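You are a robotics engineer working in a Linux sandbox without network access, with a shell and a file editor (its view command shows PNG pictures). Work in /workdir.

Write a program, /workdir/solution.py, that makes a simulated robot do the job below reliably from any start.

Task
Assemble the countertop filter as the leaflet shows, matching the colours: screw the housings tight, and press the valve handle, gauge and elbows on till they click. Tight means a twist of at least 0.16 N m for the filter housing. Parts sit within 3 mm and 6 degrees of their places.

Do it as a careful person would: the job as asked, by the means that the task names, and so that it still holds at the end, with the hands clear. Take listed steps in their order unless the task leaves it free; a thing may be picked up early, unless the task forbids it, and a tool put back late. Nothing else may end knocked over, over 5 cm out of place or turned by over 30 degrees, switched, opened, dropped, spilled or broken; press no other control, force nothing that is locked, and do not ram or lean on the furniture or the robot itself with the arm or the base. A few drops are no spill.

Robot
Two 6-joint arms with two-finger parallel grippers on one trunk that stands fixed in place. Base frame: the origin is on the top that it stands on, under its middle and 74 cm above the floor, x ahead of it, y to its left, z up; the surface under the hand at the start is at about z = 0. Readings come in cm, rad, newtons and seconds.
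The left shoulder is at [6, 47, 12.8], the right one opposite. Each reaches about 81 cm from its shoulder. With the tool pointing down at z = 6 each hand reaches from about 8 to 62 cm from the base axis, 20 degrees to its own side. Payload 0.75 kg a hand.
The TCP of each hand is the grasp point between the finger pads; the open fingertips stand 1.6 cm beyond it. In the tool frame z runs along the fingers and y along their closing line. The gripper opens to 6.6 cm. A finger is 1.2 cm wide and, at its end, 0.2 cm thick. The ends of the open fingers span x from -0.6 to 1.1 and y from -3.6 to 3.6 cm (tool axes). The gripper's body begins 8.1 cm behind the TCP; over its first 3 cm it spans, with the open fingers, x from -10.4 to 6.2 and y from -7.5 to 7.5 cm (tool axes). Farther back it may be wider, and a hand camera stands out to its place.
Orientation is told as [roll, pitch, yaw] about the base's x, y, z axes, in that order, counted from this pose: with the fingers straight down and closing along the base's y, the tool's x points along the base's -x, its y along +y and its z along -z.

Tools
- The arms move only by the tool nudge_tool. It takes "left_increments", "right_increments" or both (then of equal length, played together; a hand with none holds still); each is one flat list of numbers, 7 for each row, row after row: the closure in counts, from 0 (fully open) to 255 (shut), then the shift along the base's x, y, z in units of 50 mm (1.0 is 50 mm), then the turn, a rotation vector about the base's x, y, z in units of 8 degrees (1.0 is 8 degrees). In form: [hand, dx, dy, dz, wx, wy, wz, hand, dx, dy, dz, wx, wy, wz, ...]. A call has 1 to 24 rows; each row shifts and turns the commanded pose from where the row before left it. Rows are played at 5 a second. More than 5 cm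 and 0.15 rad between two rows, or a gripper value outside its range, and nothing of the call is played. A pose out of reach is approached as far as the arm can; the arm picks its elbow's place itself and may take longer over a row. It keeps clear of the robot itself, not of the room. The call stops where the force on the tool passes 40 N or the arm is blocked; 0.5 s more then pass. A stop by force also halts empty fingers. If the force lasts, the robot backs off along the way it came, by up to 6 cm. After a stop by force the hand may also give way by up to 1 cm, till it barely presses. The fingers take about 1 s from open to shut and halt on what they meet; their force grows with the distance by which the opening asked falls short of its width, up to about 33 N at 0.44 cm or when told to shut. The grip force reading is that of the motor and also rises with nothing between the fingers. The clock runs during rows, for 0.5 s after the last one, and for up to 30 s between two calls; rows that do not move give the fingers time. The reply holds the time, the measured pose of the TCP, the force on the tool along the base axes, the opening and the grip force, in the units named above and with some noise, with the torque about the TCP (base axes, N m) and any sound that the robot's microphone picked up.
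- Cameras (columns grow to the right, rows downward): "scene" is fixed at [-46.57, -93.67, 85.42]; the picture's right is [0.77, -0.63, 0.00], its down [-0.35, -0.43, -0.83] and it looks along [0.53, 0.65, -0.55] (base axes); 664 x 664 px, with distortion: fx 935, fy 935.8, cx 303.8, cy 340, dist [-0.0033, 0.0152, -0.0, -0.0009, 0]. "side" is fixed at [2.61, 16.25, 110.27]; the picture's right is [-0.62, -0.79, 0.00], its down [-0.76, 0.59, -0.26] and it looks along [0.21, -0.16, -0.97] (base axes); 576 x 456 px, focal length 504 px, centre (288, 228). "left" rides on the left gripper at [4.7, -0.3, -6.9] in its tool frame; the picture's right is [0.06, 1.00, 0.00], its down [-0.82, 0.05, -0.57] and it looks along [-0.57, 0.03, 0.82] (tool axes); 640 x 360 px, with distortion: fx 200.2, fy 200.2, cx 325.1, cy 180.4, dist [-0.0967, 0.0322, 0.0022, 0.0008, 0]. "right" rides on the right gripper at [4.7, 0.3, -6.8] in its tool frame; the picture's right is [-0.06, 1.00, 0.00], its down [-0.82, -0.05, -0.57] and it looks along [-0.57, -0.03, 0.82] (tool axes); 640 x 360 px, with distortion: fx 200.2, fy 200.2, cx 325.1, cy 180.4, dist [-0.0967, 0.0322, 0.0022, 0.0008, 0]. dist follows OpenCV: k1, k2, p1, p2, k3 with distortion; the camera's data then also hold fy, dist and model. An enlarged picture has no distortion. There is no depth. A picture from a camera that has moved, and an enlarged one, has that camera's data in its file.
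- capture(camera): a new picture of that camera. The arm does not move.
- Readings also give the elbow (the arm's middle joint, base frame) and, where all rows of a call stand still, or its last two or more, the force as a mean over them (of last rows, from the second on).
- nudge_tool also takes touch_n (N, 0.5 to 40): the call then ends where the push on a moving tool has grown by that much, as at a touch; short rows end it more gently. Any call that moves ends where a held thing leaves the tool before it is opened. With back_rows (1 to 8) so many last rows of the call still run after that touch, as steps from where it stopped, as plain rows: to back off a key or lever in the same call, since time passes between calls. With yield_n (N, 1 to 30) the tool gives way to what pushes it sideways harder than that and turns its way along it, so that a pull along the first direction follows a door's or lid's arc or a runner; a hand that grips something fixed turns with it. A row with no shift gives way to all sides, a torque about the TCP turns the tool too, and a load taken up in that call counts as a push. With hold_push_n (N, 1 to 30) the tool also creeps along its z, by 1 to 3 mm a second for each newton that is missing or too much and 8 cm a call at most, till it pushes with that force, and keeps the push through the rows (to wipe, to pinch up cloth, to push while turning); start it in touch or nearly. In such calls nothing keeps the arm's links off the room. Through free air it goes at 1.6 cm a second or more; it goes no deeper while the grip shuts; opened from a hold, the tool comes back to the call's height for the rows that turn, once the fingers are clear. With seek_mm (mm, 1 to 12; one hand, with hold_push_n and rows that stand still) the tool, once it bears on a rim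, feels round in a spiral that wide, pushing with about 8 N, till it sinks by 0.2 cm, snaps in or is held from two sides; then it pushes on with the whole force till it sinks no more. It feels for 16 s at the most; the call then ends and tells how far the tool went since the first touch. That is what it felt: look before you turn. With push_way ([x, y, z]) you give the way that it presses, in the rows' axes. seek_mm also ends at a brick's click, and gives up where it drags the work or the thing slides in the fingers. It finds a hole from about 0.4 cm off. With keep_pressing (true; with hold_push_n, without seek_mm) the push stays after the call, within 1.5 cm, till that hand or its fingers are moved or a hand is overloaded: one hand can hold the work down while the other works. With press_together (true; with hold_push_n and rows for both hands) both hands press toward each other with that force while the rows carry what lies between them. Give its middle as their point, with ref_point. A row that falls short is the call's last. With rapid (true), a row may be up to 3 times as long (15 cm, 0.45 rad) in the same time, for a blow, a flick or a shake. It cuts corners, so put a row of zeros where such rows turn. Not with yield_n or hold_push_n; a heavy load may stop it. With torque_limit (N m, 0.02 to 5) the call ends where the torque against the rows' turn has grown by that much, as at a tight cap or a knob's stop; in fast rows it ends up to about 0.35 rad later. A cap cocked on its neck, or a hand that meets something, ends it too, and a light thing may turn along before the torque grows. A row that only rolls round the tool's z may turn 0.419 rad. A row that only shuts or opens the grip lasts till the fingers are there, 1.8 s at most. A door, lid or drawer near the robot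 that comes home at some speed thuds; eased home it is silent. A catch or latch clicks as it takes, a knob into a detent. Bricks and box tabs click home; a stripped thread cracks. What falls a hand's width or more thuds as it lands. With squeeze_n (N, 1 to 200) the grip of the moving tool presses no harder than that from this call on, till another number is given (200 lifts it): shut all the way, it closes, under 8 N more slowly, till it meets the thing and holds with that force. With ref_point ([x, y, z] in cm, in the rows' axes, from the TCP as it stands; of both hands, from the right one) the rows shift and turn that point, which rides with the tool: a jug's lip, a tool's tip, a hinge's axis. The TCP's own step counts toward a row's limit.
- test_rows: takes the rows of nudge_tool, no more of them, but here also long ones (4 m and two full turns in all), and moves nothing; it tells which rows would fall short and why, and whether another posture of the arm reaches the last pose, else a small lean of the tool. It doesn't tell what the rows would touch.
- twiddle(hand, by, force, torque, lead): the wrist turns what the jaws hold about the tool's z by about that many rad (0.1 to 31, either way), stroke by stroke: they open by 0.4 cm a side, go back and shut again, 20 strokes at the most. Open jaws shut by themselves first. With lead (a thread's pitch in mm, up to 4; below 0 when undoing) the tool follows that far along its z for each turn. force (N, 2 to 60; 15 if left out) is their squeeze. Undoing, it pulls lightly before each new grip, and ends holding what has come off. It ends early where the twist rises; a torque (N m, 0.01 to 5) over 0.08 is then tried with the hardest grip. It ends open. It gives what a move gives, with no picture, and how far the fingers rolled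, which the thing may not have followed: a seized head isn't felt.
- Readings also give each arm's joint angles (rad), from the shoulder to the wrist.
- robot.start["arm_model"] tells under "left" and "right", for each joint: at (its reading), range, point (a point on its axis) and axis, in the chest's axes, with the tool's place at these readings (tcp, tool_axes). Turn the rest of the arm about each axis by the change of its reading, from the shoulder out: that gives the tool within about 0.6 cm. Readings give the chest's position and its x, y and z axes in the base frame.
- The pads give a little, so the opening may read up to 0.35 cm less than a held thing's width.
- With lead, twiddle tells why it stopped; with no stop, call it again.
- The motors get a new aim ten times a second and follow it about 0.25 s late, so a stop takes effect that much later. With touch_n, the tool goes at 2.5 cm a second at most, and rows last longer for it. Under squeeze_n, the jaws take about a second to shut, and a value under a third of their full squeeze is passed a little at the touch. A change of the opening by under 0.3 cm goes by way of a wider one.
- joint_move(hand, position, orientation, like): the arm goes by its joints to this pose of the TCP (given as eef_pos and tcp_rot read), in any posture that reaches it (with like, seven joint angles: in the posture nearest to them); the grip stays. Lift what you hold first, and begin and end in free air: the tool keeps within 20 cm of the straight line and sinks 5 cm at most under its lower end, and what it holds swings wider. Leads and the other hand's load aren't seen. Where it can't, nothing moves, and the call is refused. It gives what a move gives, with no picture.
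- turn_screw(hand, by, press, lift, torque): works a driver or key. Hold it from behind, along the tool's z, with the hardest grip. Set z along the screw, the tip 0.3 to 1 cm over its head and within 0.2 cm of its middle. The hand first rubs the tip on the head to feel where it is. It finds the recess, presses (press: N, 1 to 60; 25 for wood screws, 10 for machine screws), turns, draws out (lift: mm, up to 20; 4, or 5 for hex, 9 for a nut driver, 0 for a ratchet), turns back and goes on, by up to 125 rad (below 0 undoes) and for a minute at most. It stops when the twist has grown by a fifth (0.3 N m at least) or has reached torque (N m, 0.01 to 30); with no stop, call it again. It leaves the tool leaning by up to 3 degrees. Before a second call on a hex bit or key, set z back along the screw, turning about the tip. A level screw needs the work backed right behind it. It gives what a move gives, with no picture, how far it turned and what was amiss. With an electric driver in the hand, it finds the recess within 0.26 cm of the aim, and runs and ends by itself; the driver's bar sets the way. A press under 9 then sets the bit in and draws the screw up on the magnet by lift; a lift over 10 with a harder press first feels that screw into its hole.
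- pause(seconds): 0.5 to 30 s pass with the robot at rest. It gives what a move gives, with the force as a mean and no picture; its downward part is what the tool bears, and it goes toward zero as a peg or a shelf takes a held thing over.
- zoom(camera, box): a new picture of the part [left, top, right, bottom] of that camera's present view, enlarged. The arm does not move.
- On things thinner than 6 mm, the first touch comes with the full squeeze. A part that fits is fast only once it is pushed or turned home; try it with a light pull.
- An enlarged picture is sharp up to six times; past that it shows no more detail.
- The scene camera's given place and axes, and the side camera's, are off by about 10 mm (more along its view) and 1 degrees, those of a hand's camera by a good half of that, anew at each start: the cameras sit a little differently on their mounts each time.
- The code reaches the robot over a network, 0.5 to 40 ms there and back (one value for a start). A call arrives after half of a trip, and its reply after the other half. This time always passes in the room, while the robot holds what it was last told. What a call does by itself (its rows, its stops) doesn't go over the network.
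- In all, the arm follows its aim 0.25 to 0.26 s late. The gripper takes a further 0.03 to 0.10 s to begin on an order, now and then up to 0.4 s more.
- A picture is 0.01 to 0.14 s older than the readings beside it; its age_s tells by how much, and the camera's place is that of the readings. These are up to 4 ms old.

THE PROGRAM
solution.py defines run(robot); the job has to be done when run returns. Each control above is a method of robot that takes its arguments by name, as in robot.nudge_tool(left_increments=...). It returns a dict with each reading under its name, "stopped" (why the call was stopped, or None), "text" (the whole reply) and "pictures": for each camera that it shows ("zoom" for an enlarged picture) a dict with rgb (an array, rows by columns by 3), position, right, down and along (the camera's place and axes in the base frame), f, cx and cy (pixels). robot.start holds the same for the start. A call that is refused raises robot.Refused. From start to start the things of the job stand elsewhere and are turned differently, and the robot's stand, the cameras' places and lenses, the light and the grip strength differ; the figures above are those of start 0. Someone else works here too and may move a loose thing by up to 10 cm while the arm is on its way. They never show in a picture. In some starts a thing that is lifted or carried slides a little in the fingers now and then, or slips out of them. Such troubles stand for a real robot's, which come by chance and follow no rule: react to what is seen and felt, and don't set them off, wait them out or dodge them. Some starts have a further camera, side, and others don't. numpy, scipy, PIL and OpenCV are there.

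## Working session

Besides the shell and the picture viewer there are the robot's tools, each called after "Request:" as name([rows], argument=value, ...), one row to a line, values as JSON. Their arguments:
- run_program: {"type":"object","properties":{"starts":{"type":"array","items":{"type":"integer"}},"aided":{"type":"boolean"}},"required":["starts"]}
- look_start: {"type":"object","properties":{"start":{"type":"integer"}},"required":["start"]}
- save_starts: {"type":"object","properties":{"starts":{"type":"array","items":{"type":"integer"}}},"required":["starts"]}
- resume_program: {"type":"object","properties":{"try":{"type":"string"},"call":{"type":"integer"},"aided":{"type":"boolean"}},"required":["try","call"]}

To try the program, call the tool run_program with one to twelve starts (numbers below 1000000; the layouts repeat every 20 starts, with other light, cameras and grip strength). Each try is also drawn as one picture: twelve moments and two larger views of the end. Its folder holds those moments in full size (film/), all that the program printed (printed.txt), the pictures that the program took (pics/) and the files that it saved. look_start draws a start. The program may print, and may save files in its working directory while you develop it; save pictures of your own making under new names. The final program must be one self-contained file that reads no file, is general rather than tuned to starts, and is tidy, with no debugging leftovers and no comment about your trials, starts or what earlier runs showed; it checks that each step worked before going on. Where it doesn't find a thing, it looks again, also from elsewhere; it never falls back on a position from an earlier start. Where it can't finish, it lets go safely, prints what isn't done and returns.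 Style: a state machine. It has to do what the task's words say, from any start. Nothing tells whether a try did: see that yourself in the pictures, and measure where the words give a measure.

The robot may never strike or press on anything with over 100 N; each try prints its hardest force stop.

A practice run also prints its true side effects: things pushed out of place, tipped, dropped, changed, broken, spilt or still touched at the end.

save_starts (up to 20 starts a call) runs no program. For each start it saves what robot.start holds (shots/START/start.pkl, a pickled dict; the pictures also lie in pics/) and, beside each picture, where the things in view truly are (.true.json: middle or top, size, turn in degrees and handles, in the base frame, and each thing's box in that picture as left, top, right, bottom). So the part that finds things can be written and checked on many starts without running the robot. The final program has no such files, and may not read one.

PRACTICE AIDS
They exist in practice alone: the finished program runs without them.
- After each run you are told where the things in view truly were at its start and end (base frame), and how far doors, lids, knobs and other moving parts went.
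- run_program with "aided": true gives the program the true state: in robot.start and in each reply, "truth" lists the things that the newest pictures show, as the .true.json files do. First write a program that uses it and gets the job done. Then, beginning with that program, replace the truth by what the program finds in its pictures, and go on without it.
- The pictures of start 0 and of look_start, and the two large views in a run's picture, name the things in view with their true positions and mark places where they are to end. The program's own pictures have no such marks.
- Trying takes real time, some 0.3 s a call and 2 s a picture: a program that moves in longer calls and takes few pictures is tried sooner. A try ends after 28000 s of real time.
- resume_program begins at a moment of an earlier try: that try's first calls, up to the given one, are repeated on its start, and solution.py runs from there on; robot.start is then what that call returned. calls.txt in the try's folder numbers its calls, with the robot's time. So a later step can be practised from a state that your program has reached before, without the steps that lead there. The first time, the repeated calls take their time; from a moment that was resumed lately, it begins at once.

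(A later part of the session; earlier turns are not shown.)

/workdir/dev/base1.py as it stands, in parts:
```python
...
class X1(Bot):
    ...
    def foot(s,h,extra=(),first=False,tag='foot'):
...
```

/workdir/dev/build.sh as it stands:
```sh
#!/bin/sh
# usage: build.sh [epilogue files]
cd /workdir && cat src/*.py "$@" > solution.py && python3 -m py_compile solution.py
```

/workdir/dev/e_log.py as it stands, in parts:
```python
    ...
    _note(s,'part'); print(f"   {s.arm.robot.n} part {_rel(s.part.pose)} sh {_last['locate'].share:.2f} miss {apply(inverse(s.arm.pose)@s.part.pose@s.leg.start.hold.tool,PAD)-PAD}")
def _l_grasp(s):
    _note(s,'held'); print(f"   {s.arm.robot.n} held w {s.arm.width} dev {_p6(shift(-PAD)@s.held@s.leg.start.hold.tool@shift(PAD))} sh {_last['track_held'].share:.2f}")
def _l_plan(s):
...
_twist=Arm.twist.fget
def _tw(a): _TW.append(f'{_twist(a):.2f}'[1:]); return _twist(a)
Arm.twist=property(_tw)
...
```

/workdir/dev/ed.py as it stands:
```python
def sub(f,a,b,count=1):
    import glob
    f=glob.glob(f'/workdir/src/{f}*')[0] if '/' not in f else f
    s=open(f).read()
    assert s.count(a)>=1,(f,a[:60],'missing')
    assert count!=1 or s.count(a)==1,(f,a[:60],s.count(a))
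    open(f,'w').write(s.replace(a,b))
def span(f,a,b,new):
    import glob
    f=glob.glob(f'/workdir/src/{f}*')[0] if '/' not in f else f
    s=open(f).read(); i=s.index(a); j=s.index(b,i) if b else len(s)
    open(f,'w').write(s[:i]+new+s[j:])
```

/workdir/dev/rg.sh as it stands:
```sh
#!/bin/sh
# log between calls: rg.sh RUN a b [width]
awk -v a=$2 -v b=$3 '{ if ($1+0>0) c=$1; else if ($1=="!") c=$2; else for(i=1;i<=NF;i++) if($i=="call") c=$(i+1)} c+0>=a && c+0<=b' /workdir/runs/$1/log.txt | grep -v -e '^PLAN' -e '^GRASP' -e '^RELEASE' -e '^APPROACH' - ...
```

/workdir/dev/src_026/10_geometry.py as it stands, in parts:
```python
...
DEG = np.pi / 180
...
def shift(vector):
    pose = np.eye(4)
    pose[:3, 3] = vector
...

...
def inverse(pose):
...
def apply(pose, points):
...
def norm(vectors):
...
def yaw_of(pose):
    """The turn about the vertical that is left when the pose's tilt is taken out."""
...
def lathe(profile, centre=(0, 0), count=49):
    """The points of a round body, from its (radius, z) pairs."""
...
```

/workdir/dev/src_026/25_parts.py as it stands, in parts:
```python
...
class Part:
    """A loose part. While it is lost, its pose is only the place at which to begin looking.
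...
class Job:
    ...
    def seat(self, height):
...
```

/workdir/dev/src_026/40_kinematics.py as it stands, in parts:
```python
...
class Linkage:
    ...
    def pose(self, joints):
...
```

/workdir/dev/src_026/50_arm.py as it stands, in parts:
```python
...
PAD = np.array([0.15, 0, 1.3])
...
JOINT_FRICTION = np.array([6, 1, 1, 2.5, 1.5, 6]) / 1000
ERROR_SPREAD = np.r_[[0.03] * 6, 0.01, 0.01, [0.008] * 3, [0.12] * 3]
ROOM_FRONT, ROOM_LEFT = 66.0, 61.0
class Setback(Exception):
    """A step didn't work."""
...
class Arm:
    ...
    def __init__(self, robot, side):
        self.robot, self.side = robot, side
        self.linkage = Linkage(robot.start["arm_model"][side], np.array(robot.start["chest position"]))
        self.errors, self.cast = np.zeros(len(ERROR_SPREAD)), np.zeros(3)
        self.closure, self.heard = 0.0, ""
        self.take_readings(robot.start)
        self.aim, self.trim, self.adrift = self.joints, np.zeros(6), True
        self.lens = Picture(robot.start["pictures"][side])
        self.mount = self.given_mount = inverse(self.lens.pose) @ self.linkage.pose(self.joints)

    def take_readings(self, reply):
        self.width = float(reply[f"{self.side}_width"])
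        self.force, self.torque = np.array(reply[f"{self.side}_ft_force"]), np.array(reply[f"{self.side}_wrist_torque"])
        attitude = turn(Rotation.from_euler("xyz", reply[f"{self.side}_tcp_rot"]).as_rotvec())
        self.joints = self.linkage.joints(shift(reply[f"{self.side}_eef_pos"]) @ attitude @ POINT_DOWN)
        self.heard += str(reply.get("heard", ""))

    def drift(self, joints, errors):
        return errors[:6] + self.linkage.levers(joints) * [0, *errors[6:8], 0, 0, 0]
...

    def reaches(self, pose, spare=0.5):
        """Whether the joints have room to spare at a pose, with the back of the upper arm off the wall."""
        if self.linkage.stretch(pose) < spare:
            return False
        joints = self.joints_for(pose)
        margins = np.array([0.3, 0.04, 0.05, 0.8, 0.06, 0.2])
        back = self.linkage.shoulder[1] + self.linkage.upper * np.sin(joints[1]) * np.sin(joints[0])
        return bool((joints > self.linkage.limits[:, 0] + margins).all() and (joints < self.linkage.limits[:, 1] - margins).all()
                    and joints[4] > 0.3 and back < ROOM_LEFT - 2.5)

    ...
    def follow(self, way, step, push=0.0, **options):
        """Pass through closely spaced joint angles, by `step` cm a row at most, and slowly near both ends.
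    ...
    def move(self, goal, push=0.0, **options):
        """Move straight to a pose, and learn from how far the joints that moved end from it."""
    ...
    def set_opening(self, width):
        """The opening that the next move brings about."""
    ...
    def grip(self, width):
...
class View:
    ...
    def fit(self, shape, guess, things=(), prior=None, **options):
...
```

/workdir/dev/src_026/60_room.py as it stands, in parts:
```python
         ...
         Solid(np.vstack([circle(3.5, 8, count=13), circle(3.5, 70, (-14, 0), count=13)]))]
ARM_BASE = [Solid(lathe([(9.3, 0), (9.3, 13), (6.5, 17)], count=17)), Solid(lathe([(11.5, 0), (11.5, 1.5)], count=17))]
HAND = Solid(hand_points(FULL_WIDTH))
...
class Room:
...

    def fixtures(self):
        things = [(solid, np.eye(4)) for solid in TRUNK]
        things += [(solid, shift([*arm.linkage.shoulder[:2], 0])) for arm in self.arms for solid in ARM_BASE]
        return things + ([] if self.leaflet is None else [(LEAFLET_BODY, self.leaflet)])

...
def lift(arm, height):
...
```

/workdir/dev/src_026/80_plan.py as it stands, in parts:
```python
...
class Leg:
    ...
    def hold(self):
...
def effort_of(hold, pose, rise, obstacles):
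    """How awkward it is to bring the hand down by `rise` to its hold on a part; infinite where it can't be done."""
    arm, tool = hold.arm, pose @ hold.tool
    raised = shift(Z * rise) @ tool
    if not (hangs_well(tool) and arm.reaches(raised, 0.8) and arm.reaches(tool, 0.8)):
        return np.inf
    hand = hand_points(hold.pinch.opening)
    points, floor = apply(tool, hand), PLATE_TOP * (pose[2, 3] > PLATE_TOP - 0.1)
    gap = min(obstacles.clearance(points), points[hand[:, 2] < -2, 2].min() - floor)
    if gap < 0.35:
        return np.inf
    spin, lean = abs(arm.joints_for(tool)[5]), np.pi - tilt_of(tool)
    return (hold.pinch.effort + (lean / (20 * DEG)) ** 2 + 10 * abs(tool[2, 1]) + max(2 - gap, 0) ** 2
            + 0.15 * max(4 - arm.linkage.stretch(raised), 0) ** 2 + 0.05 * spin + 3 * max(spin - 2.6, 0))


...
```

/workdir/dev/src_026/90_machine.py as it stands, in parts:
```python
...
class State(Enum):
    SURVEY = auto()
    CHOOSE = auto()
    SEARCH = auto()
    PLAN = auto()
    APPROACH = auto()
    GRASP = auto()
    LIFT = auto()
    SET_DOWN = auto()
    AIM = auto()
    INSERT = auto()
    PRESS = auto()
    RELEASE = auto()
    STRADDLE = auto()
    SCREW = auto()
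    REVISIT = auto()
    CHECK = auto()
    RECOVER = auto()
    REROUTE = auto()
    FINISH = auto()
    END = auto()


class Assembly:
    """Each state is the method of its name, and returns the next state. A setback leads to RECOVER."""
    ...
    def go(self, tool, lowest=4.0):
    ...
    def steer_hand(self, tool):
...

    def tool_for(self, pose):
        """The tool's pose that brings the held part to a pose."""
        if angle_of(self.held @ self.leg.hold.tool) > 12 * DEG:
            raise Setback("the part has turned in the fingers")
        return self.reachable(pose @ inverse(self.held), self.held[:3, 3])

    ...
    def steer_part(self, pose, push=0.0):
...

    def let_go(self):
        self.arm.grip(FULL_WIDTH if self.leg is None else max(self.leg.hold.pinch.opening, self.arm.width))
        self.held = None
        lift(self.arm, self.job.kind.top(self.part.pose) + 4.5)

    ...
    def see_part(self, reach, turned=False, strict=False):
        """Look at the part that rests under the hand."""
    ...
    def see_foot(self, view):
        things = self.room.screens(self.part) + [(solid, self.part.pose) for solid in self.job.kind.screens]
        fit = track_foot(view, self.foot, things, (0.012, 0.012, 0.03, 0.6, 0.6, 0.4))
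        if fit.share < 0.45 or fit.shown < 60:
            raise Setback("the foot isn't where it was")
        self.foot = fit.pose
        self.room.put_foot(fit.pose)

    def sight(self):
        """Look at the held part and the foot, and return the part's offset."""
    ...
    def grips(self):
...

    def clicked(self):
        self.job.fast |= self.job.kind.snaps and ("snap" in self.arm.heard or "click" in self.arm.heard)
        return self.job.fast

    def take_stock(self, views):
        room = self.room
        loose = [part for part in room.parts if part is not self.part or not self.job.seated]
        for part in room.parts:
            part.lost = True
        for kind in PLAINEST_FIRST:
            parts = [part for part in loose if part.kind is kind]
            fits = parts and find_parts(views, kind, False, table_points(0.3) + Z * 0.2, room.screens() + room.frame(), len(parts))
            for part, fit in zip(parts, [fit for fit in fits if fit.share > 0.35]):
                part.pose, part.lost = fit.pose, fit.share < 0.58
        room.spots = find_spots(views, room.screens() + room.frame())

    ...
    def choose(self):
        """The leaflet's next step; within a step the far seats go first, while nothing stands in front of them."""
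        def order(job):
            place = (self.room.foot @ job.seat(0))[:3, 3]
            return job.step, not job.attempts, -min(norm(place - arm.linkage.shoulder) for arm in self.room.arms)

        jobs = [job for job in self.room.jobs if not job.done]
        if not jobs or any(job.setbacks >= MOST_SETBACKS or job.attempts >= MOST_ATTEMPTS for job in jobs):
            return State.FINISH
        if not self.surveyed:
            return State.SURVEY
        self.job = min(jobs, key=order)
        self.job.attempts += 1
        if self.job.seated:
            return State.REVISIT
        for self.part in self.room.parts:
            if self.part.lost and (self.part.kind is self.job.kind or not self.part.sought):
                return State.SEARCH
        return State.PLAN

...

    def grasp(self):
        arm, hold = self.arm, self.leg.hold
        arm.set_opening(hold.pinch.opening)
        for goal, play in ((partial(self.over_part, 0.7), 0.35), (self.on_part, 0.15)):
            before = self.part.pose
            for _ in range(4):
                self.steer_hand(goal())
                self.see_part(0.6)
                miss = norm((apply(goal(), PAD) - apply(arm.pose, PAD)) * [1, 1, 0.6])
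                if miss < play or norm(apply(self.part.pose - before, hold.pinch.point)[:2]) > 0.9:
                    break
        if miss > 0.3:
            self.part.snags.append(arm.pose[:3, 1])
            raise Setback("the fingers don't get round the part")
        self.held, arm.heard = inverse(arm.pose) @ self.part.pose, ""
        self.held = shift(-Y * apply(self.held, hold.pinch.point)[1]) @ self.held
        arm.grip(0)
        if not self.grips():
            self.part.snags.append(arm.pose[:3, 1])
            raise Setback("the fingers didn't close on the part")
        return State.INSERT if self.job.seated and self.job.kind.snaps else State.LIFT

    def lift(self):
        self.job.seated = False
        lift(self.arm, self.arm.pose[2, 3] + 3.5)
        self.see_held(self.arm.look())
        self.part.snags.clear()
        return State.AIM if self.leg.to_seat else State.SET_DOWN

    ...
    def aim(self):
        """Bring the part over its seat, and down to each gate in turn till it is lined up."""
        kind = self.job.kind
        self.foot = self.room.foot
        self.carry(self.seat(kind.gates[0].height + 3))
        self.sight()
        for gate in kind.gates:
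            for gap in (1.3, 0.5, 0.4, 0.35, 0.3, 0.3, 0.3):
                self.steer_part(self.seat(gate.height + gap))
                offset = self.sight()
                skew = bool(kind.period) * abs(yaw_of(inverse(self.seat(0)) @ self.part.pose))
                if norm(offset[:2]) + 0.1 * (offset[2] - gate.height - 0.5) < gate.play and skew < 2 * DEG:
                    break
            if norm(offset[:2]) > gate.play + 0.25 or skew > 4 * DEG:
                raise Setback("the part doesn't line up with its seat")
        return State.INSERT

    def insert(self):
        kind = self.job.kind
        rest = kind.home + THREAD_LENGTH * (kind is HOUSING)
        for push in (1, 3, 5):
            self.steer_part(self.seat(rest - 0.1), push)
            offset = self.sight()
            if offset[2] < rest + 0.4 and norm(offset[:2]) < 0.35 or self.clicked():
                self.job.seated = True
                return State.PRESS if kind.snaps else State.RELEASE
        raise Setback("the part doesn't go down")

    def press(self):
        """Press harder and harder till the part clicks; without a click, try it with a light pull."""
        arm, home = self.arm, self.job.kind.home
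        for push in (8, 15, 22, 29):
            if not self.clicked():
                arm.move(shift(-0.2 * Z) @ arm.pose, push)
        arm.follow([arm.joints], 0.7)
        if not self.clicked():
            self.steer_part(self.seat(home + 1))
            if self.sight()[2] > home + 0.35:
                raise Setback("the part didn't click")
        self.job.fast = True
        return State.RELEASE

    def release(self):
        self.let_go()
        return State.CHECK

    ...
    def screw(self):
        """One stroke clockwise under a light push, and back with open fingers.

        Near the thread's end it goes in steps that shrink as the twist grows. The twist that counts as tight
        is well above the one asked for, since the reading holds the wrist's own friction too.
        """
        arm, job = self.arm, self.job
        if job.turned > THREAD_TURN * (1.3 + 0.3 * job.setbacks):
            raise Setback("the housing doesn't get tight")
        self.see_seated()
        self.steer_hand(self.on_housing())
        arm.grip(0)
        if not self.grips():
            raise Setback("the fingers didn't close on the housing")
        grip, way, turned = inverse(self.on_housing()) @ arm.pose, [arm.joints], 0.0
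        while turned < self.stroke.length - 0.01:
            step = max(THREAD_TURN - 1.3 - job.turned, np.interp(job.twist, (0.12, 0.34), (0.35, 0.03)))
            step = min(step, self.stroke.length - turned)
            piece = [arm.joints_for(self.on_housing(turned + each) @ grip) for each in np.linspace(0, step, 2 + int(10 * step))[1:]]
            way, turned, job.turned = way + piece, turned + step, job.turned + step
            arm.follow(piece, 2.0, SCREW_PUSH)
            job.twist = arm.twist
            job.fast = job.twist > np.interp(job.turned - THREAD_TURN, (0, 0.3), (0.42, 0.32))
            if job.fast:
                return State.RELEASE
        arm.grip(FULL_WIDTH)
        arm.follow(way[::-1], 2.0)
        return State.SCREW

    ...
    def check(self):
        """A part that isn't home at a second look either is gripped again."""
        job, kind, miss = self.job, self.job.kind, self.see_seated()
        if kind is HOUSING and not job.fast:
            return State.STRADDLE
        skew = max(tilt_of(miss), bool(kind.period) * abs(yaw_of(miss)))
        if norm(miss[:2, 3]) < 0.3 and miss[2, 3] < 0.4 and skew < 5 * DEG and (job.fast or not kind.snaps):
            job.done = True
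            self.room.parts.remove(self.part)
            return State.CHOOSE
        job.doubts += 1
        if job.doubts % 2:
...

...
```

Request:
resume_program(try="026_start39", call=323, aided=true)

```text
start 39: the program ran to its end; ended at 648 s after 4 calls; force stops 0; side effects: none; picture: runs/032_start39/film.png
truly, at the start (base frame, cm): filter foot middle [21.4, -6.1, 2.7], turned 91.0 degrees; sediment cartridge middle [53.8, 35.5, 4.1], turned -27.0 degrees; carbon cartridge middle [11.6, 33.8, 4.1], turned 168.0 degrees; ceramic cartridge middle [29.9, 28.2, 4.5], turned 139.0 degrees; filter housing middle [28.9, -51.8, 4.7], turned 175.0 degrees; filter housing middle [26.3, -38.9, 5.1], turned 59.0 degrees; filter housing middle [44.7, -29.9, 5.1], turned 156.0 degrees; valve handle middle [21.5, -49.7, 0.8], turned -52.0 degrees; pressure gauge middle [43.6, 22.5, 1.8], turned 8.0 degrees; red elbow middle [29.1, 14.1, 2.0], turned 105.0 degrees; blue elbow middle [19.2, 27.5, 1.6], turned -123.0 degrees; teal parts tray middle [35.5, 24.0, 0.7], turned -90.0 degrees; beige parts tray middle [35.3, -34.9, 0.6], turned -91.0 degrees; filter leaflet middle [61.8, -7.2, 13.3], turned -90.0 degrees
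truly, at the end (base frame, cm): filter foot middle [21.4, -6.1, 2.7], turned 91.0 degrees; sediment cartridge middle [18.7, -15.0, 7.1], turned -92.0 degrees; carbon cartridge middle [18.6, -6.2, 7.1], turned -80.0 degrees; ceramic cartridge middle [18.4, 2.7, 7.1], turned -141.0 degrees; filter housing middle [18.7, -14.9, 7.7], turned -123.0 degrees; filter housing middle [18.4, 2.7, 7.7], turned -28.0 degrees; filter housing middle [18.6, -6.1, 7.7], turned -133.0 degrees; valve handle middle [21.5, -49.7, 0.8], turned -52.0 degrees; pressure gauge middle [43.6, 22.5, 1.8], turned 8.0 degrees; red elbow middle [29.1, 14.1, 2.0], turned 105.0 degrees; blue elbow middle [19.2, 27.5, 1.6], turned -123.0 degrees; green napkin middle [14.8, -68.6, 1.8], its own corners [[11.7, -67.0, 0.1], [10.7, -79.1, 1.0], [24.3, -68.1, 5.1], [21.8, -60.9, 0.1]], 30% lying open; beige parts tray middle [35.3, -34.9, 0.6], turned -91.0 degrees; blue checked towel middle [42.7, -69.3, 1.6], its own corners [[29.3, -68.2, 0.1], [33.7, -75.6, 0.5], [56.6, -68.1, 0.3], [46.5, -55.6, 0.1]], 30% lying open; teal parts tray middle [35.5, 24.0, 0.7], turned -90.0 degrees
valve handle, grasp: a pose was out of reach
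```

```bash
cd /workdir; cat runs/032_start39/log.txt | cut -c1-500
```

```text
PLAN valve handle call 323 t 0 real 0
   plan right w 4.4 lean 10 eff 5.9=3.5+2.4 from [ 21.5 -49.8   0.2] to SEAT[ 25.5 -10.2   3.5]
APPROACH valve handle call 323 t 0 real 0
   326 part [ 21.75 -49.82  -0.01] tilt[-1.4 -0.9] yaw 128.2 sh 0.96 miss [ 0.62 -0.08  4.87]
GRASP valve handle call 326 t 646 real 9
   ! 327 None None ["right hand out of reach, approached as far as the arm can: row 6 (row 6: the arm would meet the robot's body; short by 0.4 cm and 0.0 rad)"]
valve handle, grasp: a pose was out of reach
```

```bash
cd /workdir; dev/rg.sh 026_start24 236 280; cat > solution.py <<'E'
def run(robot):
    r=robot.pause(seconds=0.5); side='left' if r['left_width']<6 else 'right'
    print(r['text'])
    r=robot.nudge_tool(**{side+'_increments':[0,0,0,0,0,0,0]*3})
    print([l for l in r['text'].split('\n') if 'reach' in l])
E
```

```text
 237 seated [0.03 -0. 0.8] tilt[-0.2 0.5] yaw -0.3 sh 0.59 foot 0.63/270 pad [0.06 -0.05 8.42] TRUE [-0. 0.01 0.9] yaw -49.0
 twist .06 F [3.7 4.8 -0.1] turned 5.50 fast False
 245 seated [-0. -0.01 0.54] tilt[-0.1 0.2] yaw 0.1 sh 0.57 foot 0.62/256 pad [-0.06 -0.21 7.69] TRUE [-0. 0.01 0.7] yaw -4.0
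 twist .09 F [3.6 5.1 0.5] turned 11.00 fast False
 253 seated [0. -0.01 0.32] tilt[-0.1 0.4] yaw 0.4 sh 0.57 foot 0.63/258 pad [-0.03 -0.27 7.16] TRUE [-0. 0.01 0.4] yaw 41.0
 twist .09 F [4.4 4.1 0.3] turned 16.49 fast False
 261 seated [0.01 -0.01 0.05] tilt[-0.1 0.2] yaw -0.4 sh 0.58 foot 0.63/260 pad [-0.16 -0.14 7.09] TRUE [-0. 0.01 0.1] yaw 86.0
 twist .14 .11 .14 .24 .36 .36 .39 .42 .41 .22 F [9. 7.8 0.4] turned 18.87 fast True
 ! 274 None None []
H-carbon, release: a pose was out of reach
REVISIT H-carbon call 277
 279 seated [-0.01 0. -0.03] tilt[-0. 0.] yaw 0.1 sh 0.69 foot 0.76/296 pad [0.02 -0.14 15.14] TRUE [-0. 0.01 0.] yaw -48.0
 plan right w 5.4 lean 0 eff 0.7=0.0+0.6 from [36.5 -47.6 0.1] to SEAT[37.8 -20.4 3.]
```

Request:
resume_program(try="026_start24", call=273)

```text
start 24: the program ran to its end; ended at 526 s after 2 calls; force stops 0; side effects: none; picture: runs/033_start24/film.png
truly, at the start (base frame, cm): filter foot middle [34.8, -12.0, 2.7], turned -86.0 degrees; sediment cartridge middle [14.3, 16.5, 4.1], turned -90.0 degrees; carbon cartridge middle [34.6, 17.0, 4.5], turned -135.0 degrees; ceramic cartridge middle [32.6, 28.1, 4.5], turned -164.0 degrees; filter housing middle [9.4, -29.5, 4.7], turned -19.0 degrees; filter housing middle [37.0, -47.3, 5.1], turned 161.0 degrees; filter housing middle [29.6, -33.7, 5.1], turned 119.0 degrees; valve handle middle [29.6, -42.6, 1.2], turned -140.0 degrees; pressure gauge middle [48.0, 36.3, 1.4], turned -132.0 degrees; red elbow middle [23.3, 12.6, 2.0], turned 23.0 degrees; blue elbow middle [16.1, 29.9, 1.6], turned 75.0 degrees; teal parts tray middle [30.5, 19.0, 0.7], turned -90.0 degrees; filter leaflet middle [57.6, -14.2, 13.3], turned -89.0 degrees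; beige parts tray middle [30.5, -42.0, 0.6], turned -90.0 degrees
truly, at the end (base frame, cm): filter foot middle [34.8, -12.0, 2.7], turned -86.0 degrees; sediment cartridge middle [37.0, -3.0, 7.1], turned -53.0 degrees; carbon cartridge middle [37.6, -11.9, 7.1], turned 176.0 degrees; ceramic cartridge middle [38.2, -20.7, 7.1], turned 159.0 degrees; filter housing middle [37.0, -3.0, 7.7], turned 146.0 degrees; filter housing middle [37.0, -47.3, 5.1], turned 161.0 degrees; filter housing middle [37.6, -11.8, 7.7], turned -134.0 degrees; valve handle middle [29.6, -42.6, 1.2], turned -140.0 degrees; pressure gauge middle [48.0, 36.3, 1.4], turned -132.0 degrees; red elbow middle [23.3, 12.6, 2.0], turned 23.0 degrees; blue elbow middle [16.1, 29.9, 1.6], turned 75.0 degrees; filter leaflet middle [57.6, -14.2, 13.3], turned -89.0 degrees; beige parts tray middle [30.5, -42.0, 0.6], turned -90.0 degrees; teal parts tray middle [30.5, 19.0, 0.7], turned -90.0 degrees
time: 524.7
left_eef_pos: [35.81, 45.04, 28.2]
left_tcp_rot: [0.059, 0.004, -0.126]
left_ft_force: [0.5, 0.3, -0.8]
left_mean force: [0.25, 0.12, 0.36]
left_wrist_torque: [0.0, 0.01, -0.01]
left_width: 6.61
left_grip_force: 0.0
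left_joint angles: [0.105, -0.187, 0.0, 1.599, -0.061, 1.733, -0.031]
left_elbow: [6.29, 47.0, 43.4]
right_eef_pos: [37.63, -11.23, 11.15]
right_tcp_rot: [-0.008, -0.002, 1.349]
right_ft_force: [9.1, 8.0, 0.0]
right_mean force: [9.03, 8.13, 0.26]
right_wrist_torque: [0.13, -0.03, 1.2]
right_width: 5.24
right_grip_force: 32.7
right_joint angles: [0.85, 0.445, 0.0, 1.333, -0.007, 1.36, -0.499]
right_elbow: [18.1, -33.3, 37.32]
chest position: [0.02, -0.0, 12.8]
chest axes: [[1.0, 0.0, 0.0], [0.0, 1.0, 0.0], [0.0, 0.0, 1.0]]
["right hand out of reach, approached as far as the arm can: row 1 (row 1: the arm can't take that pose from this posture; short by 0.0 cm and 0.052 rad)"]
```

```bash
cd /workdir; sed -i "s/_TW.append(f'{_twist(a):.2f}'\[1:\])/_TW.append(f'{_twist(a):.2f}'.lstrip('0'))/" dev/e_log.py; for r in runs/026_start*; do grep "twist \..*" $r/log.txt | sed 's/F \[.*turned//; s/ *twist//; s/fast False/|/; s/fast True/#/' | tr -d '\n' | tr '#' '\n' | sed 's/  */ /g'; done; grep -l crack runs/*/log.txt runs/*/printed.txt
```

```text
 .05 2.88 | .08 5.76 | .08 8.64 | .02 11.52 | .01 14.40 | .08 17.28 | .04 .10 .12 .09 .32 .37 19.08 
 .05 5.50 | .10 11.00 | .09 16.49 | .03 .07 .10 .20 .36 .37 .40 .79 18.92 
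 .07 5.50 | .07 11.00 | .03 16.49 | .07 .01 .09 .23 .39 .34 .70 18.85 
 .12 5.50 | .13 11.00 | .08 16.49 | .13 .10 .10 .09 .34 .36 .38 19.00 
 .06 5.50 | .09 11.00 | .09 16.49 | .14 .11 .14 .24 .36 .36 .39 .42 .41 .22 18.87 
 .11 5.50 | .12 11.00 | .07 16.49 | .11 .10 .09 .28 .35 .35 .37 .42 .42 18.83 
 .11 5.50 | .05 11.00 | .08 16.49 | .07 .06 .07 .29 .36 .36 .39 .37 .38 .68 18.85 
 .09 5.50 | .09 11.00 | .06 16.49 | .08 .07 .08 .26 .39 .34 .35 .34 .35 .44 18.89 
 .06 5.24 | .06 10.47 | .06 15.71 | .09 .07 .10 .21 .31 .35 .34 .37 .72 18.99 
 .09 2.88 | .11 5.76 | .10 8.64 | .05 11.52 | .05 14.40 | .03 17.28 | .06 .09 .07 .13 .35 .36 19.04 
 .11 5.50 | .08 11.00 | .08 16.49 | .06 .04 .11 .30 .34 .38 .36 .36 .36 .77 18.84 
 .11 5.50 | .02 11.00 | .08 16.49 | .11 .14 .09 .23 .30 .42 .42 18.87 
 .07 5.50 | .13 11.00 | .10 16.49 | .08 .11 .10 .23 .36 .42 18.83 
 .02 5.50 | .09 11.00 | .03 16.49 | .07 .09 .10 .23 .32 .37 .33 .36 .54 18.95 
 .04 5.24 | .05 10.47 | .08 15.71 | .09 .07 .05 .21 .34 .31 .71 18.91 
 .13 2.36 | .08 4.71 | .00 7.07 | .10 9.42 | .07 11.78 | .07 14.14 | .06 16.49 | .10 .15 .11 .12 .18 18.85 | .25 .79 19.27 
 .10 5.50 | .05 11.00 | .08 16.49 | .04 .08 .07 .10 .26 .42 19.10 
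 .06 5.50 | .12 11.00 | .12 16.49 | .09 .09 .11 .25 .38 .37 .34 .39 .95 18.89 
 .09 5.50 | .09 11.00 | .06 16.49 | .07 .06 .06 .10 .36 .31 .35 19.05 
 .06 5.50 | .07 11.00 | .11 16.49 | .10 .10 .04 .21 .32 .35 .68 18.91 
 .04 5.24 | .07 10.47 | .08 15.71 | .06 .10 .07 .24 .37 .38 .37 .34 .91 18.89 
 .07 5.50 | .09 11.00 | .08 16.49 | .09 .06 .09 .15 .35 .35 .36 .69 18.99 
 .08 5.50 | .12 11.00 | .12 16.49 | .11 .10 .10 .25 .36 .36 .33 .36 .66 18.89 
 .08 5.24 | .08 10.47 | .07 15.71 | .09 .08 .08 .25 .35 .38 .36 .57 18.86 
 .05 2.36 | .14 4.71 | .12 7.07 | .05 9.42 | .06 11.78 | .09 14.14 | .05 16.49 | .13 .07 .07 .12 .35 18.85 | .33 .40 18.93 
 .10 5.50 | .16 11.00 | .12 16.49 | .08 .11 .12 .32 .36 .38 .38 .36 .34 .38 .90 18.83 
 .08 5.50 | .09 11.00 | .11 16.49 | .13 .08 .06 .21 .33 .41 .35 .48 18.92 
 .09 5.50 | .10 11.00 | .12 16.49 | .11 .07 .07 .06 .28 .33 .36 19.11 
 .05 5.50 | .09 11.00 | .08 16.49 | .08 .07 .05 .18 .36 .33 .37 .36 .56 18.99 
 .06 5.24 | .12 10.47 | .06 15.71 | .08 .07 .11 .19 .35 .40 .37 .51 18.94 
 .07 5.50 | .14 11.00 | .05 16.49 | .12 .13 .08 .31 .29 .36 .37 .35 .39 .09 18.86 
 .06 5.50 | .10 11.00 | .11 16.49 | .05 .08 .10 .28 .36 .37 .37 .36 .37 .84 18.87 
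 .08 5.24 | .04 10.47 | .08 15.71 | .13 .09 .12 .21 .35 .36 .33 .72 18.90 
 .08 5.50 | .06 11.00 | .09 16.49 | .09 .12 .07 .25 .32 .39 .34 .50 18.88 
 .09 5.50 | .10 11.00 | .03 16.49 | .09 .08 .08 .21 .36 .38 .42 18.88 
 .14 5.50 | .07 11.00 | .08 16.49 | .10 .07 .09 .24 .38 .37 .39 .37 .87 18.89 
```

```bash
cd /workdir; cat > solution.py <<'E'
def run(robot):
    for i in range(8):
        r=robot.nudge_tool(right_increments=[255,0,0,0,0,0,-0.25])
        print(r['right_wrist_torque'],r['right_tcp_rot'][2],r.get('heard'),r['stopped'],[l[:60] for l in r['text'].split('\n') if 'reach' in l])
E
```

```text
(no output)
```

Request:
resume_program(try="026_start24", call=273)

```text
start 24: the program ran to its end; ended at 529 s after 8 calls; force stops 0; side effects: wf housing is still touched; picture: runs/034_start24/film.png
truly, at the start (base frame, cm): filter foot middle [34.8, -12.0, 2.7], turned -86.0 degrees; sediment cartridge middle [14.3, 16.5, 4.1], turned -90.0 degrees; carbon cartridge middle [34.6, 17.0, 4.5], turned -135.0 degrees; ceramic cartridge middle [32.6, 28.1, 4.5], turned -164.0 degrees; filter housing middle [9.4, -29.5, 4.7], turned -19.0 degrees; filter housing middle [37.0, -47.3, 5.1], turned 161.0 degrees; filter housing middle [29.6, -33.7, 5.1], turned 119.0 degrees; valve handle middle [29.6, -42.6, 1.2], turned -140.0 degrees; pressure gauge middle [48.0, 36.3, 1.4], turned -132.0 degrees; red elbow middle [23.3, 12.6, 2.0], turned 23.0 degrees; blue elbow middle [16.1, 29.9, 1.6], turned 75.0 degrees; teal parts tray middle [30.5, 19.0, 0.7], turned -90.0 degrees; filter leaflet middle [57.6, -14.2, 13.3], turned -89.0 degrees; beige parts tray middle [30.5, -42.0, 0.6], turned -90.0 degrees
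truly, at the end (base frame, cm): filter foot middle [34.8, -12.0, 2.7], turned -86.0 degrees; sediment cartridge middle [37.0, -3.0, 7.1], turned -53.0 degrees; carbon cartridge middle [37.6, -11.9, 7.1], turned 176.0 degrees; ceramic cartridge middle [38.2, -20.7, 7.1], turned 159.0 degrees; filter housing middle [37.0, -3.0, 7.7], turned 146.0 degrees; filter housing middle [37.0, -47.3, 5.1], turned 161.0 degrees; filter housing middle [37.6, -11.8, 7.7], turned -134.0 degrees; valve handle middle [29.6, -42.6, 1.2], turned -140.0 degrees; pressure gauge middle [48.0, 36.3, 1.4], turned -132.0 degrees; red elbow middle [23.3, 12.6, 2.0], turned 23.0 degrees; blue elbow middle [16.1, 29.9, 1.6], turned 75.0 degrees; filter leaflet middle [57.6, -14.2, 13.3], turned -89.0 degrees; beige parts tray middle [30.5, -42.0, 0.6], turned -90.0 degrees; teal parts tray middle [30.5, 19.0, 0.7], turned -90.0 degrees
[0.06, -0.32, 1.11] 1.321 None None []
[0.1, -0.31, 0.97] 1.278 None None []
[0.13, -0.11, 0.9] 1.236 None None []
[0.13, -0.18, 0.83] 1.199 None None []
[0.07, -0.29, 0.5] 1.154 None None []
[-0.07, -0.04, 0.63] 1.122 None None []
[0.05, -0.16, 0.67] 1.087 None None []
[-0.12, -0.17, 0.75] 1.061 None None []
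```

```bash
cd /workdir/dev; ./rg.sh 026_start30 407 456 140; echo; ./rg.sh 026_start38 497 530 140
```

```text
 409 sight [-0.47 -0.05 4.53] tilt[0.5 4.2] yaw -179.8 sh 0.95 foot 0.79/290 Fz 1 TRUE [-0.45 -0.04 4.6] yaw 1.0
 411 sight [-0.26 -0.05 2.94] tilt[0. -0.2] yaw 179.9 sh 0.95 foot 0.88/292 Fz 0 TRUE [-0.25 -0.02 3.] yaw 0.0
 413 sight [-0.1 0.14 1.97] tilt[-0.9 -0.5] yaw 179.7 sh 0.95 foot 0.88/277 Fz 2 TRUE [-0.16 0.09 2.] yaw 0.0
 415 sight [0.02 0.04 1.89] tilt[-1.4 -0.2] yaw 179.8 sh 0.94 foot 0.92/298 Fz -1 TRUE [0.05 0. 1.9] yaw 0.0
INSERT valve handle call 415
 417 sight [-0.19 0.22 1.39] tilt[-1.2 -0.7] yaw -180.0 sh 0.95 foot 0.87/268 Fz 14 TRUE [-0.17 0.19 1.4] yaw 0.0
 419 sight [-0.31 0.26 1.39] tilt[-1. -0.9] yaw 179.9 sh 0.95 foot 0.86/263 Fz 17 TRUE [-0.28 0.28 1.4] yaw 0.0
 421 sight [-0.36 0.27 1.4] tilt[0.8 -0.9] yaw 179.8 sh 0.94 foot 0.88/260 Fz 12 TRUE [-0.38 0.27 1.4] yaw 0.0
valve handle, insert: the part doesn't go down
REROUTE valve handle call 421
 plan right w 4.4 lean -21 eff 3.3=0.0+3.3 from [32.7 -1.2 7.3] to SEAT[32.3 -1.5 3.5]
 425 sight [-0.15 -0.07 4.31] tilt[-0.9 -0.4] yaw 179.9 sh 0.95 foot 0.83/296 Fz 0 TRUE [-0.14 -0.11 4.3] yaw 0.0
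 427 sight [-0.26 0.04 2.84] tilt[-1.2 -0.7] yaw 179.7 sh 0.95 foot 0.90/300 Fz 2 TRUE [-0.25 -0.02 2.8] yaw 0.0
 429 sight [-0.03 0.16 1.86] tilt[-2.4 -0.9] yaw 179.8 sh 0.95 foot 0.90/285 Fz -1 TRUE [-0.06 0.1 1.8] yaw 0.0
 431 sight [-0.11 0.12 1.81] tilt[-0.3 -0.3] yaw 179.9 sh 0.95 foot 0.91/279 Fz -1 TRUE [-0.16 0.09 1.8] yaw 0.0
 433 sight [-0.02 0.03 1.85] tilt[-0.7 -0.] yaw -180.0 sh 0.95 foot 0.92/292 Fz -2 TRUE [-0.05 -0. 1.9] yaw 0.0
INSERT valve handle call 433
 435 sight [-0.14 0.2 1.38] tilt[-0.5 -1.] yaw 179.7 sh 0.95 foot 0.87/268 Fz 14 TRUE [-0.17 0.19 1.4] yaw 0.0
 437 sight [-0.24 0.23 1.39] tilt[-0.4 -1.1] yaw 179.9 sh 0.95 foot 0.89/271 Fz 15 TRUE [-0.27 0.18 1.4] yaw 0.0
 439 sight [-0.26 0.22 1.38] tilt[-0.5 -1.2] yaw -179.9 sh 0.95 foot 0.88/272 Fz 16 TRUE [-0.27 0.18 1.4] yaw 0.0
valve handle, insert: the part doesn't go down
REROUTE valve handle call 439
 plan right w 4.4 lean -21 eff 10.1=0.0+2.8 from [32.6 -1.3 7.3] to [14. -4. 0.]
SET_DOWN valve handle call 441
SEARCH valve handle call 447
 identify [14.03 -4.03 0.9] -> [14.02 -4.01 0.76] tilt 2 sh 0.97 2s
 plan right w 4.4 lean 5 eff 3.9=1.7+2.3 from [14. -4. -0.] to SEAT[32.2 -1.6 3.5]
 452 part [14.11 -3.87 -0.] tilt[-0. 1.1] yaw 0.1 sh 0.97 miss [0.21 0.22 4.67]
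 454 part [14.11 -3.86 -0.01] tilt[-0. 1.4] yaw 0.1 sh 0.97 miss [0.25 0.07 1.93]
 456 part [14.11 -3.85 0.02] tilt[0. 1.8] yaw -0.1 sh 0.97 miss [0.06 0.03 -0.04]

 497 sight [0.47 0.18 4.86] tilt[0.4 -0.2] yaw -0.5 sh 0.88 foot 0.80/137 Fz 1 TRUE [0.5 0.23 5.] yaw 0.0
 499 sight [-0.12 0.15 3.21] tilt[0.4 -0.6] yaw -0.5 sh 0.86 foot 0.88/199 Fz 2 TRUE [-0.09 0.23 3.4] yaw -1.0
 501 sight [-0.17 0.15 2.36] tilt[-0.1 -0.3] yaw -0.1 sh 0.91 foot 0.88/193 Fz 2 TRUE [-0.2 0.23 2.5] yaw 0.0
 503 sight [-0. -0.03 2.25] tilt[-0.5 0.] yaw 0.2 sh 0.93 foot 0.90/194 Fz 2 TRUE [0. 0.13 2.4] yaw 0.0
INSERT blue elbow call 503
 505 sight [-0. 0.54 0.96] tilt[-0.6 1.3] yaw 0.2 sh 0.78 foot 0.87/132 Fz 11 TRUE [-0.03 0.43 0.9] yaw 3.0
 507 sight [0. 0.58 1.05] tilt[0.3 1.3] yaw 0.8 sh 0.77 foot 0.86/147 Fz 6 TRUE [-0.03 0.43 0.8] yaw 3.0
 509 sight [0.01 0.58 0.98] tilt[0.4 -0.6] yaw -0.1 sh 0.73 foot 0.88/160 Fz 11 TRUE [-0.02 0.33 0.7] yaw 2.0
blue elbow, insert: the part doesn't go down
REROUTE blue elbow call 509
 plan right w 1.7 lean -12 eff 1.7=0.0+1.7 from [31.5 -18.3 7.7] to SEAT[30.9 -18.4 3.5]
 513 sight [-0.07 0.08 4.7] tilt[0.2 -0.2] yaw -0.1 sh 0.82 foot 0.86/220 Fz -1 TRUE [-0.11 -0.17 4.5] yaw 1.0
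 515 sight [-0.17 0.09 3.11] tilt[0.4 -0.3] yaw -0.0 sh 0.82 foot 0.88/213 Fz 2 TRUE [-0.22 -0.17 2.9] yaw 2.0
 517 sight [-0.06 0.15 2.42] tilt[0. -0.3] yaw -0.4 sh 0.86 foot 0.91/216 Fz 1 TRUE [-0.11 -0.07 2.2] yaw 1.0
 519 sight [-0.08 -0.02 2.13] tilt[-0.3 0.3] yaw -0.0 sh 0.86 foot 0.91/218 Fz 1 TRUE [-0.12 -0.27 1.9] yaw 2.0
 521 sight [0.03 0.02 2.14] tilt[-0.7 0.2] yaw 0.0 sh 0.89 foot 0.92/216 Fz -1 TRUE [-0.02 -0.17 2.] yaw 2.0
INSERT blue elbow call 521
 523 sight [-0.3 -0.03 1.79] tilt[-0.3 0.4] yaw -3.1 sh 0.93 foot 0.90/210 Fz 22 TRUE [-0.36 -0.07 1.7] yaw -4.0
 525 sight [-0.46 0.02 1.67] tilt[0.4 -1.4] yaw -5.3 sh 0.83 foot 0.90/199 Fz 24 TRUE [-0.44 0.03 1.7] yaw -7.0
 527 sight [-0.54 0.09 1.63] tilt[0.6 -0.9] yaw 0.5 sh 0.75 foot 0.89/180 Fz 29 TRUE [-0.48 0.03 1.7] yaw -2.0
blue elbow, insert: the part doesn't go down
REROUTE blue elbow call 527
 plan right w 1.7 lean -12 eff 5.9=0.0+0.6 from [31. -17.7 7.7] to [31.4 -32.3 0.]
SET_DOWN blue elbow call 529
```

```bash
cd /workdir/dev; python3 - <<'E'
from ed import *
# sounds
sub('50','self.closure, self.heard = 0.0, ""','self.closure, self.sounds = 0.0, []')
sub('50','''        self.heard += str(reply.get("heard", ""))

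    def drift''','''        self.take_sounds(reply)

    def take_sounds(self, reply):
        if reply.get("heard"):
            self.sounds.append((str(reply["heard"]), self.pose[:3, 3]))

    def drift''')
sub('50','''        self.heard += str(reply.get("heard", ""))
        picture''','''        self.take_sounds(reply)
        picture''')
sub('50','''    def reaches(self, pose, spare=0.5):
''','''    def reaches(self, pose, spare, margins=JOINT_MARGINS):
''')
sub('50','''        margins = np.array([0.3, 0.04, 0.05, 0.8, 0.06, 0.2])
''','')
sub('50','ERROR_SPREAD = np','JOINT_MARGINS = np.array([0.2, 0.03, 0.035, 0.6, 0.04, 0.13])\nERROR_SPREAD = np')
sub('80','arm.reaches(raised, 0.8) and arm.reaches(tool, 0.8)):','all(arm.reaches(each, 0.8, 1.6 * JOINT_MARGINS) for each in (raised, tool))):')
sub('60','lathe([(9.3, 0), (9.3, 13), (6.5, 17)], count=17)','lathe([(10, 0), (10, 13), (7, 17)], count=17)')
sub('60','''    def fixtures(self):''','''    def listen(self, arm):
        """Keep track of the catches: the one nearest to the hand snaps as it takes, and pops as it lets go."""
        while arm.sounds:
            heard, place = arm.sounds.pop(0)
            jobs = [job for job in self.jobs if job.kind.snaps and ("pop" if job.fast else "snap") in heard]
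            for job in sorted(jobs, key=lambda job: norm(apply(self.foot, [*job.place, 0]) - place))[:1]:
                job.fast = not job.fast

    def fixtures(self):''')
span('90','    def clicked(self):','    def take_stock','''    def clicked(self):
        self.room.listen(self.arm)
        return self.job.fast

''')
sub('90','''        jobs = [job for job in self.room.jobs if not job.done]
        if not jobs or''','''        self.room.listen(self.arm)
        if not self.job.seated or self.job.done:
            self.room.reopen_loosened()
        jobs = [job for job in self.room.jobs if not job.done]
        if not jobs or''')
sub('60','''    def fixtures(self):''','''    def reopen_loosened(self):
        """A part whose catch has let go since its step was done counts as a loose part again."""
        for job in self.jobs:
            if job.done and job.kind.snaps and not job.fast:
                job.done = job.seated = False
                self.parts.append(Part(job.kind, self.foot @ job.seat(job.kind.home), lost=False))

    def fixtures(self):''')
span('90','    def grasp(self):','    def lift(self):','''    def grasp(self):
        arm, pinch = self.arm, self.leg.hold.pinch
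        arm.set_opening(pinch.opening)
        self.close_in(partial(self.over_part, 0.7), 0.35)
        try:
            if self.close_in(self.on_part, 0.15) > 0.3:
                raise Setback("the fingers don't get round the part")
            self.held = inverse(arm.pose) @ self.part.pose
            self.held = shift(-Y * apply(self.held, pinch.point)[1]) @ self.held
            arm.grip(0)
            if not self.grips():
                raise Setback("the fingers didn't close on the part")
        except Setback:
            self.part.snags.append(arm.pose[:3, 1])
            raise
        return State.INSERT if self.job.seated and self.job.kind.snaps else State.LIFT

''')
sub('90','''    def tool_for(self, pose):''','''    def close_in(self, goal, play):
        """Steer by sight to a pose that hangs on the part's, unless the hand meets something, and return the miss."""
        before = self.part.pose
        for _ in range(4):
            self.steer_hand(goal())
            self.see_part(0.6)
            miss = norm((apply(goal(), PAD) - apply(self.arm.pose, PAD)) * [1, 1, 0.6])
            pushed = norm(apply(self.part.pose - before, self.leg.hold.pinch.point)[:2])
            if miss < play or pushed > 0.9 or self.arm.force[2] > 16:
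                break
        return miss

    def tool_for(self, pose):''')
sub('90','''    def let_go(self):''','''    def line_up(self, gate, gaps=(0.5, 0.4, 0.35, 0.3, 0.3, 0.3)):
        """Steer the held part by sight till it hangs just over a gate of its seat."""
        for gap in gaps:
            self.steer_part(self.seat(gate.height + gap))
            offset = self.sight()
            skew = bool(self.job.kind.period) * abs(yaw_of(inverse(self.seat(0)) @ self.part.pose))
            if norm(offset[:2]) + 0.1 * (offset[2] - gate.height - 0.5) < gate.play and skew < 2 * DEG:
                break
        if norm(offset[:2]) > gate.play + 0.25 or skew > 4 * DEG:
            raise Setback("the part doesn't line up with its seat")

    def let_go(self):''')
sub('90','gaps=(0.5, 0.4, 0.35, 0.3, 0.3, 0.3)','first_gap')
sub('90','for gap in gaps:','for gap in (first_gap, 0.5, 0.4, 0.35, 0.3, 0.3, 0.3):')
span('90','''            for gap in (1.3, 0.5''','    def insert(self):','''            self.line_up(gate, 1.3)
        return State.ENTER if kind.snaps else State.INSERT

    def enter(self):
        """Let the part just onto its stub. Where it drifts onto the stub's rim, it is raised and aimed against that drift."""
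        gate, allowance = self.job.kind.gates[-1], np.zeros(3)
        for _ in range(4):
            self.steer_part(shift(allowance) @ self.seat(gate.height - 0.5), push=1)
            offset = self.sight()
            if norm(offset[:2]) < (0.25 if offset[2] < gate.height - 0.3 else 0.12):
                return State.INSERT
            allowance -= 0.6 * self.foot[:3, :2] @ offset[:2]
            self.line_up(gate, 0.5)
        raise Setback("the part doesn't go onto its stub")

''')
sub('90','    INSERT = auto()','    ENTER = auto()\n    INSERT = auto()')
span('90','    def press(self):','    def release(self):','''    def press(self):
        """Press harder and harder till the part clicks. A light push stays, or the grip would pry the catch open."""
        for push in (8, 15, 22, 29):
            self.arm.move(shift(-0.2 * Z) @ self.arm.pose, push)
            if self.clicked():
                self.arm.follow([self.arm.joints], 0.7, push=8)
                return State.RELEASE
        raise Setback("the part didn't click")

''')
sub('90','(job.fast or not kind.snaps):','(self.clicked() or not kind.snaps):')
sub('90','(0.35, 0.03)','(0.35, 0.02)')
sub('90','fit.share < 0.45 or fit.shown < 60','fit.share < 0.4 or fit.shown < 60')
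E
grep -n "heard" ../src/*.py
```

```text
../src/50_arm.py:50:        if reply.get("heard"):
../src/50_arm.py:51:            self.sounds.append((str(reply["heard"]), self.pose[:3, 3]))
../src/60_room.py:27:            heard, place = arm.sounds.pop(0)
../src/60_room.py:28:            jobs = [job for job in self.jobs if job.kind.snaps and ("pop" if job.fast else "snap") in heard]
```

```bash
cd /workdir; cat > dev/e_rep.py <<'E'

# ---- dev: put each snap part on three times ----
_check=Assembly.check; _reps={}
def _check2(s):
    r=_check(s); j=s.job
    if j.done and j.kind.snaps and _reps.get(j.name,0)<(2 if 'elbow' in j.name else 1):
        _reps[j.name]=_reps.get(j.name,0)+1; j.done=j.seated=False; j.setbacks=0
        s.room.parts.append(Part(j.kind,s.room.foot@j.seat(j.kind.home),lost=False))
    return r
Assembly.check=_check2
E
python3 - <<'E'
import sys; sys.path.insert(0,'dev')
from ed import *
sub('/workdir/dev/e_log.py',"-PAD}\")\ndef _l_grasp","-PAD} Fz {s.arm.force[2]:.0f}\")\ndef _l_grasp")
E
dev/build.sh dev/e_log.py dev/e_rep.py; cd dev; head -30 t34.py
```

```text
from t22 import *
def room_of(n):
    rb=Fake(n); room=Room([Arm(rb,h) for h in('left','right')],list_jobs()); T=truth(n); T=list(T.values()) if isinstance(T,dict) else T
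    room.put_foot([tp(t) for t in T if t['name']=='filter foot'][0]); L=[t for t in T if 'leaflet' in t['name']][0]['centre']; room.leaflet=upright([L[0]-9.4,L[1],0])
    room.parts=[Part(NAMES[t['name']],tp(t),False) for t in T if t['name'] in NAMES]
    P=table_points(2.0); ok=(P[:,0]>4)&(P[:,0]<58)&(abs(P[:,1]+2)<56)
    for t in T:
        if 'tray' in t['name']: d=(abs(P[:,:2]-t['centre'][:2])-[13.5,11.5]).max(1); ok&=(d>3.3)|((d<-4)&('beige' in t['name']))
    room.spots=P[ok]; return room
def say(leg):
    h=leg.start and leg.hold
    return h and f"{h.arm.side[0]}{np.degrees(np.arctan2(-h.tool[2,0],-h.tool[2,2])):.0f}{'w' if h.pinch.effort else ''}{'' if leg.to_seat else '>' if stands(leg.end.pose) else '_'}:{leg.effort:.0f}"
if __name__=='__main__':
  for n in map(int,sys.argv[1:]):
    room=room_of(n); out=[]; t0=time.time()
    for job in sorted(room.jobs,key=lambda job:(job.step,-min(norm((room.foot@job.seat(0))[:3,3]-a.linkage.shoulder) for a in room.arms))):
        C=[p for p in room.parts if p.kind is job.kind]
        if not C: out.append('-'); job.done=True; continue
        leg,part=min(((plan_leg(room,job,p),p) for p in C),key=lambda x:x[0].effort); out.append(say(leg)); job.done=True; room.parts.remove(part)
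    print(n,*out,f'{time.time()-t0:.0f}s',flush=True)
```

```bash
cd /workdir/dev; head -12 t22.py; (python3 t34.py 0 1 2 3 4 5 6 7 8 9 > /tmp/a.txt 2>&1 & python3 t34.py 10 11 12 13 14 15 16 17 18 19 > /tmp/b.txt 2>&1; wait); cat /tmp/a.txt /tmp/b.txt
```

```text
from ov import *
def tp(t):
    T=upright([*t['centre'][:2],t['foot_top_z'][0]+(3 if t['name']=='filter foot' else 0)],t.get('yaw',0)*DEG)
    return T@shift(Y*0.53) if 'elbow' in t['name'] else T
if __name__=='__main__':
  run=sys.argv[1]; R=recs(run); ims=[]
  for r in R:
    if r['kind']!='filter housing': continue
    p=pic_of(run,r); c=inverse(r['camera']); k=HOUSING
    bl=[(s,r['mount']) for s in finger_shape(r['width']).solids]+[(s,c@T) for kk,T in r['placed'] for s in NAMES[kk].screens]+[(s,c@r['foot']) for s in FOOT.solids]
    g=c@r['part']; g[:3,3]*=0.97
    f=fit_shape(p,k.shape,g,g,bl,0.25,[0.05]*3+[0.3]*3); T=r['camera']@f.pose
0 l17:3 l10:1 l5:0 r-5:1 r0:0 r0:1 r5w:7 l-10:1 l-17:3 l-10:3 30s
1 l-10:1 l24:4 r24:4 r-10:2 r0:0 r0:1 r5w:4 l0>:5 l-10:2 l0>:6 27s
2 l17:3 l10:1 l5:0 r10:2 r0:0 r0:1 r-5w:7 r5>:5 l-5>:6 l-10:3 31s
3 r10:1 l5:0 l0>:4 r10:1 r-24:5 r0:1 r-17>:9 l0>:5 l-10:2 l0>:5 26s
4 l17:2 l0>:4 l0>:4 r-10:1 r0:0 r0:1 r5w:4 l0>:5 l-10:2 l0>:6 28s
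5 r17:2 l10:1 l10:1 r-10:1 r0:0 r-10:1 r-17>:10 l-17:2 l-10:2 l-10>:6 32s
6 l10:1 r24:3 l0>:4 r-10:1 r0:0 r0:1 r5w:4 l0>:5 l-10:2 l0>:6 21s
7 l17:2 l5:0 l0:0 r10:1 r5:1 r0:1 r-5w:7 l-10:1 l-10:2 l-5:3 31s
8 l5:0 l17:3 r10:1 r-24:4 r5:1 r0:1 r-10w:5 l0>:12 l24w:7 l0>:6 20s
9 l24:3 l24:4 l0>:4 r-10:1 r0:0 r0:1 r5w:4 l10:2 l10:3 l10:5 21s
10 l10:1 l24:4 l0>:4 r-24:4 r5:1 r0:1 r-17w:5 l-24:4 l-10:2 l-10>:8 22s
11 l5:0 l17:3 l0>:4 r-17:3 r5:1 r-5:1 r5w:4 l0>:5 l-10:2 l0>:7 25s
12 l10:1 l0>:4 l0>:4 l17:2 r-5:1 r0:1 r-17w:5 l0>:5 l-10:2 r24w:8 23s
13 l5:0 l17:3 l0>:4 r-17:3 r5:1 r0:1 r10w:5 r-5:1 l-5:2 l5>:6 22s
14 l-10:1 l24:4 l0>:4 r-17:2 r0:0 r0:1 r5w:4 r0:3 l0:4 l0>:6 29s
15 l0:0 r10:1 l0>:4 r0:0 r0:0 r0:1 r5w:4 l5:1 l-10:2 l0>:6 39s
16 l24:3 l-10:1 l5:0 r-17:2 r-5:1 r0:1 r5w:4 l0>:5 l0>:6 r10:3 22s
17 l5:0 l17:3 l0>:4 r-17:3 r5:1 r0:1 r5w:4 r0:3 l-10:3 r-10:3 24s
18 l5:0 l17:3 l0>:4 l10:1 r5:1 r0:1 r5w:4 r0>:5 l-10:2 l0>:5 30s
19 l0:0 l-17:2 l24:4 r-5:1 r0:0 r0:1 r-17w:6 l-5:1 l-10:3 l5>:7 44s
```

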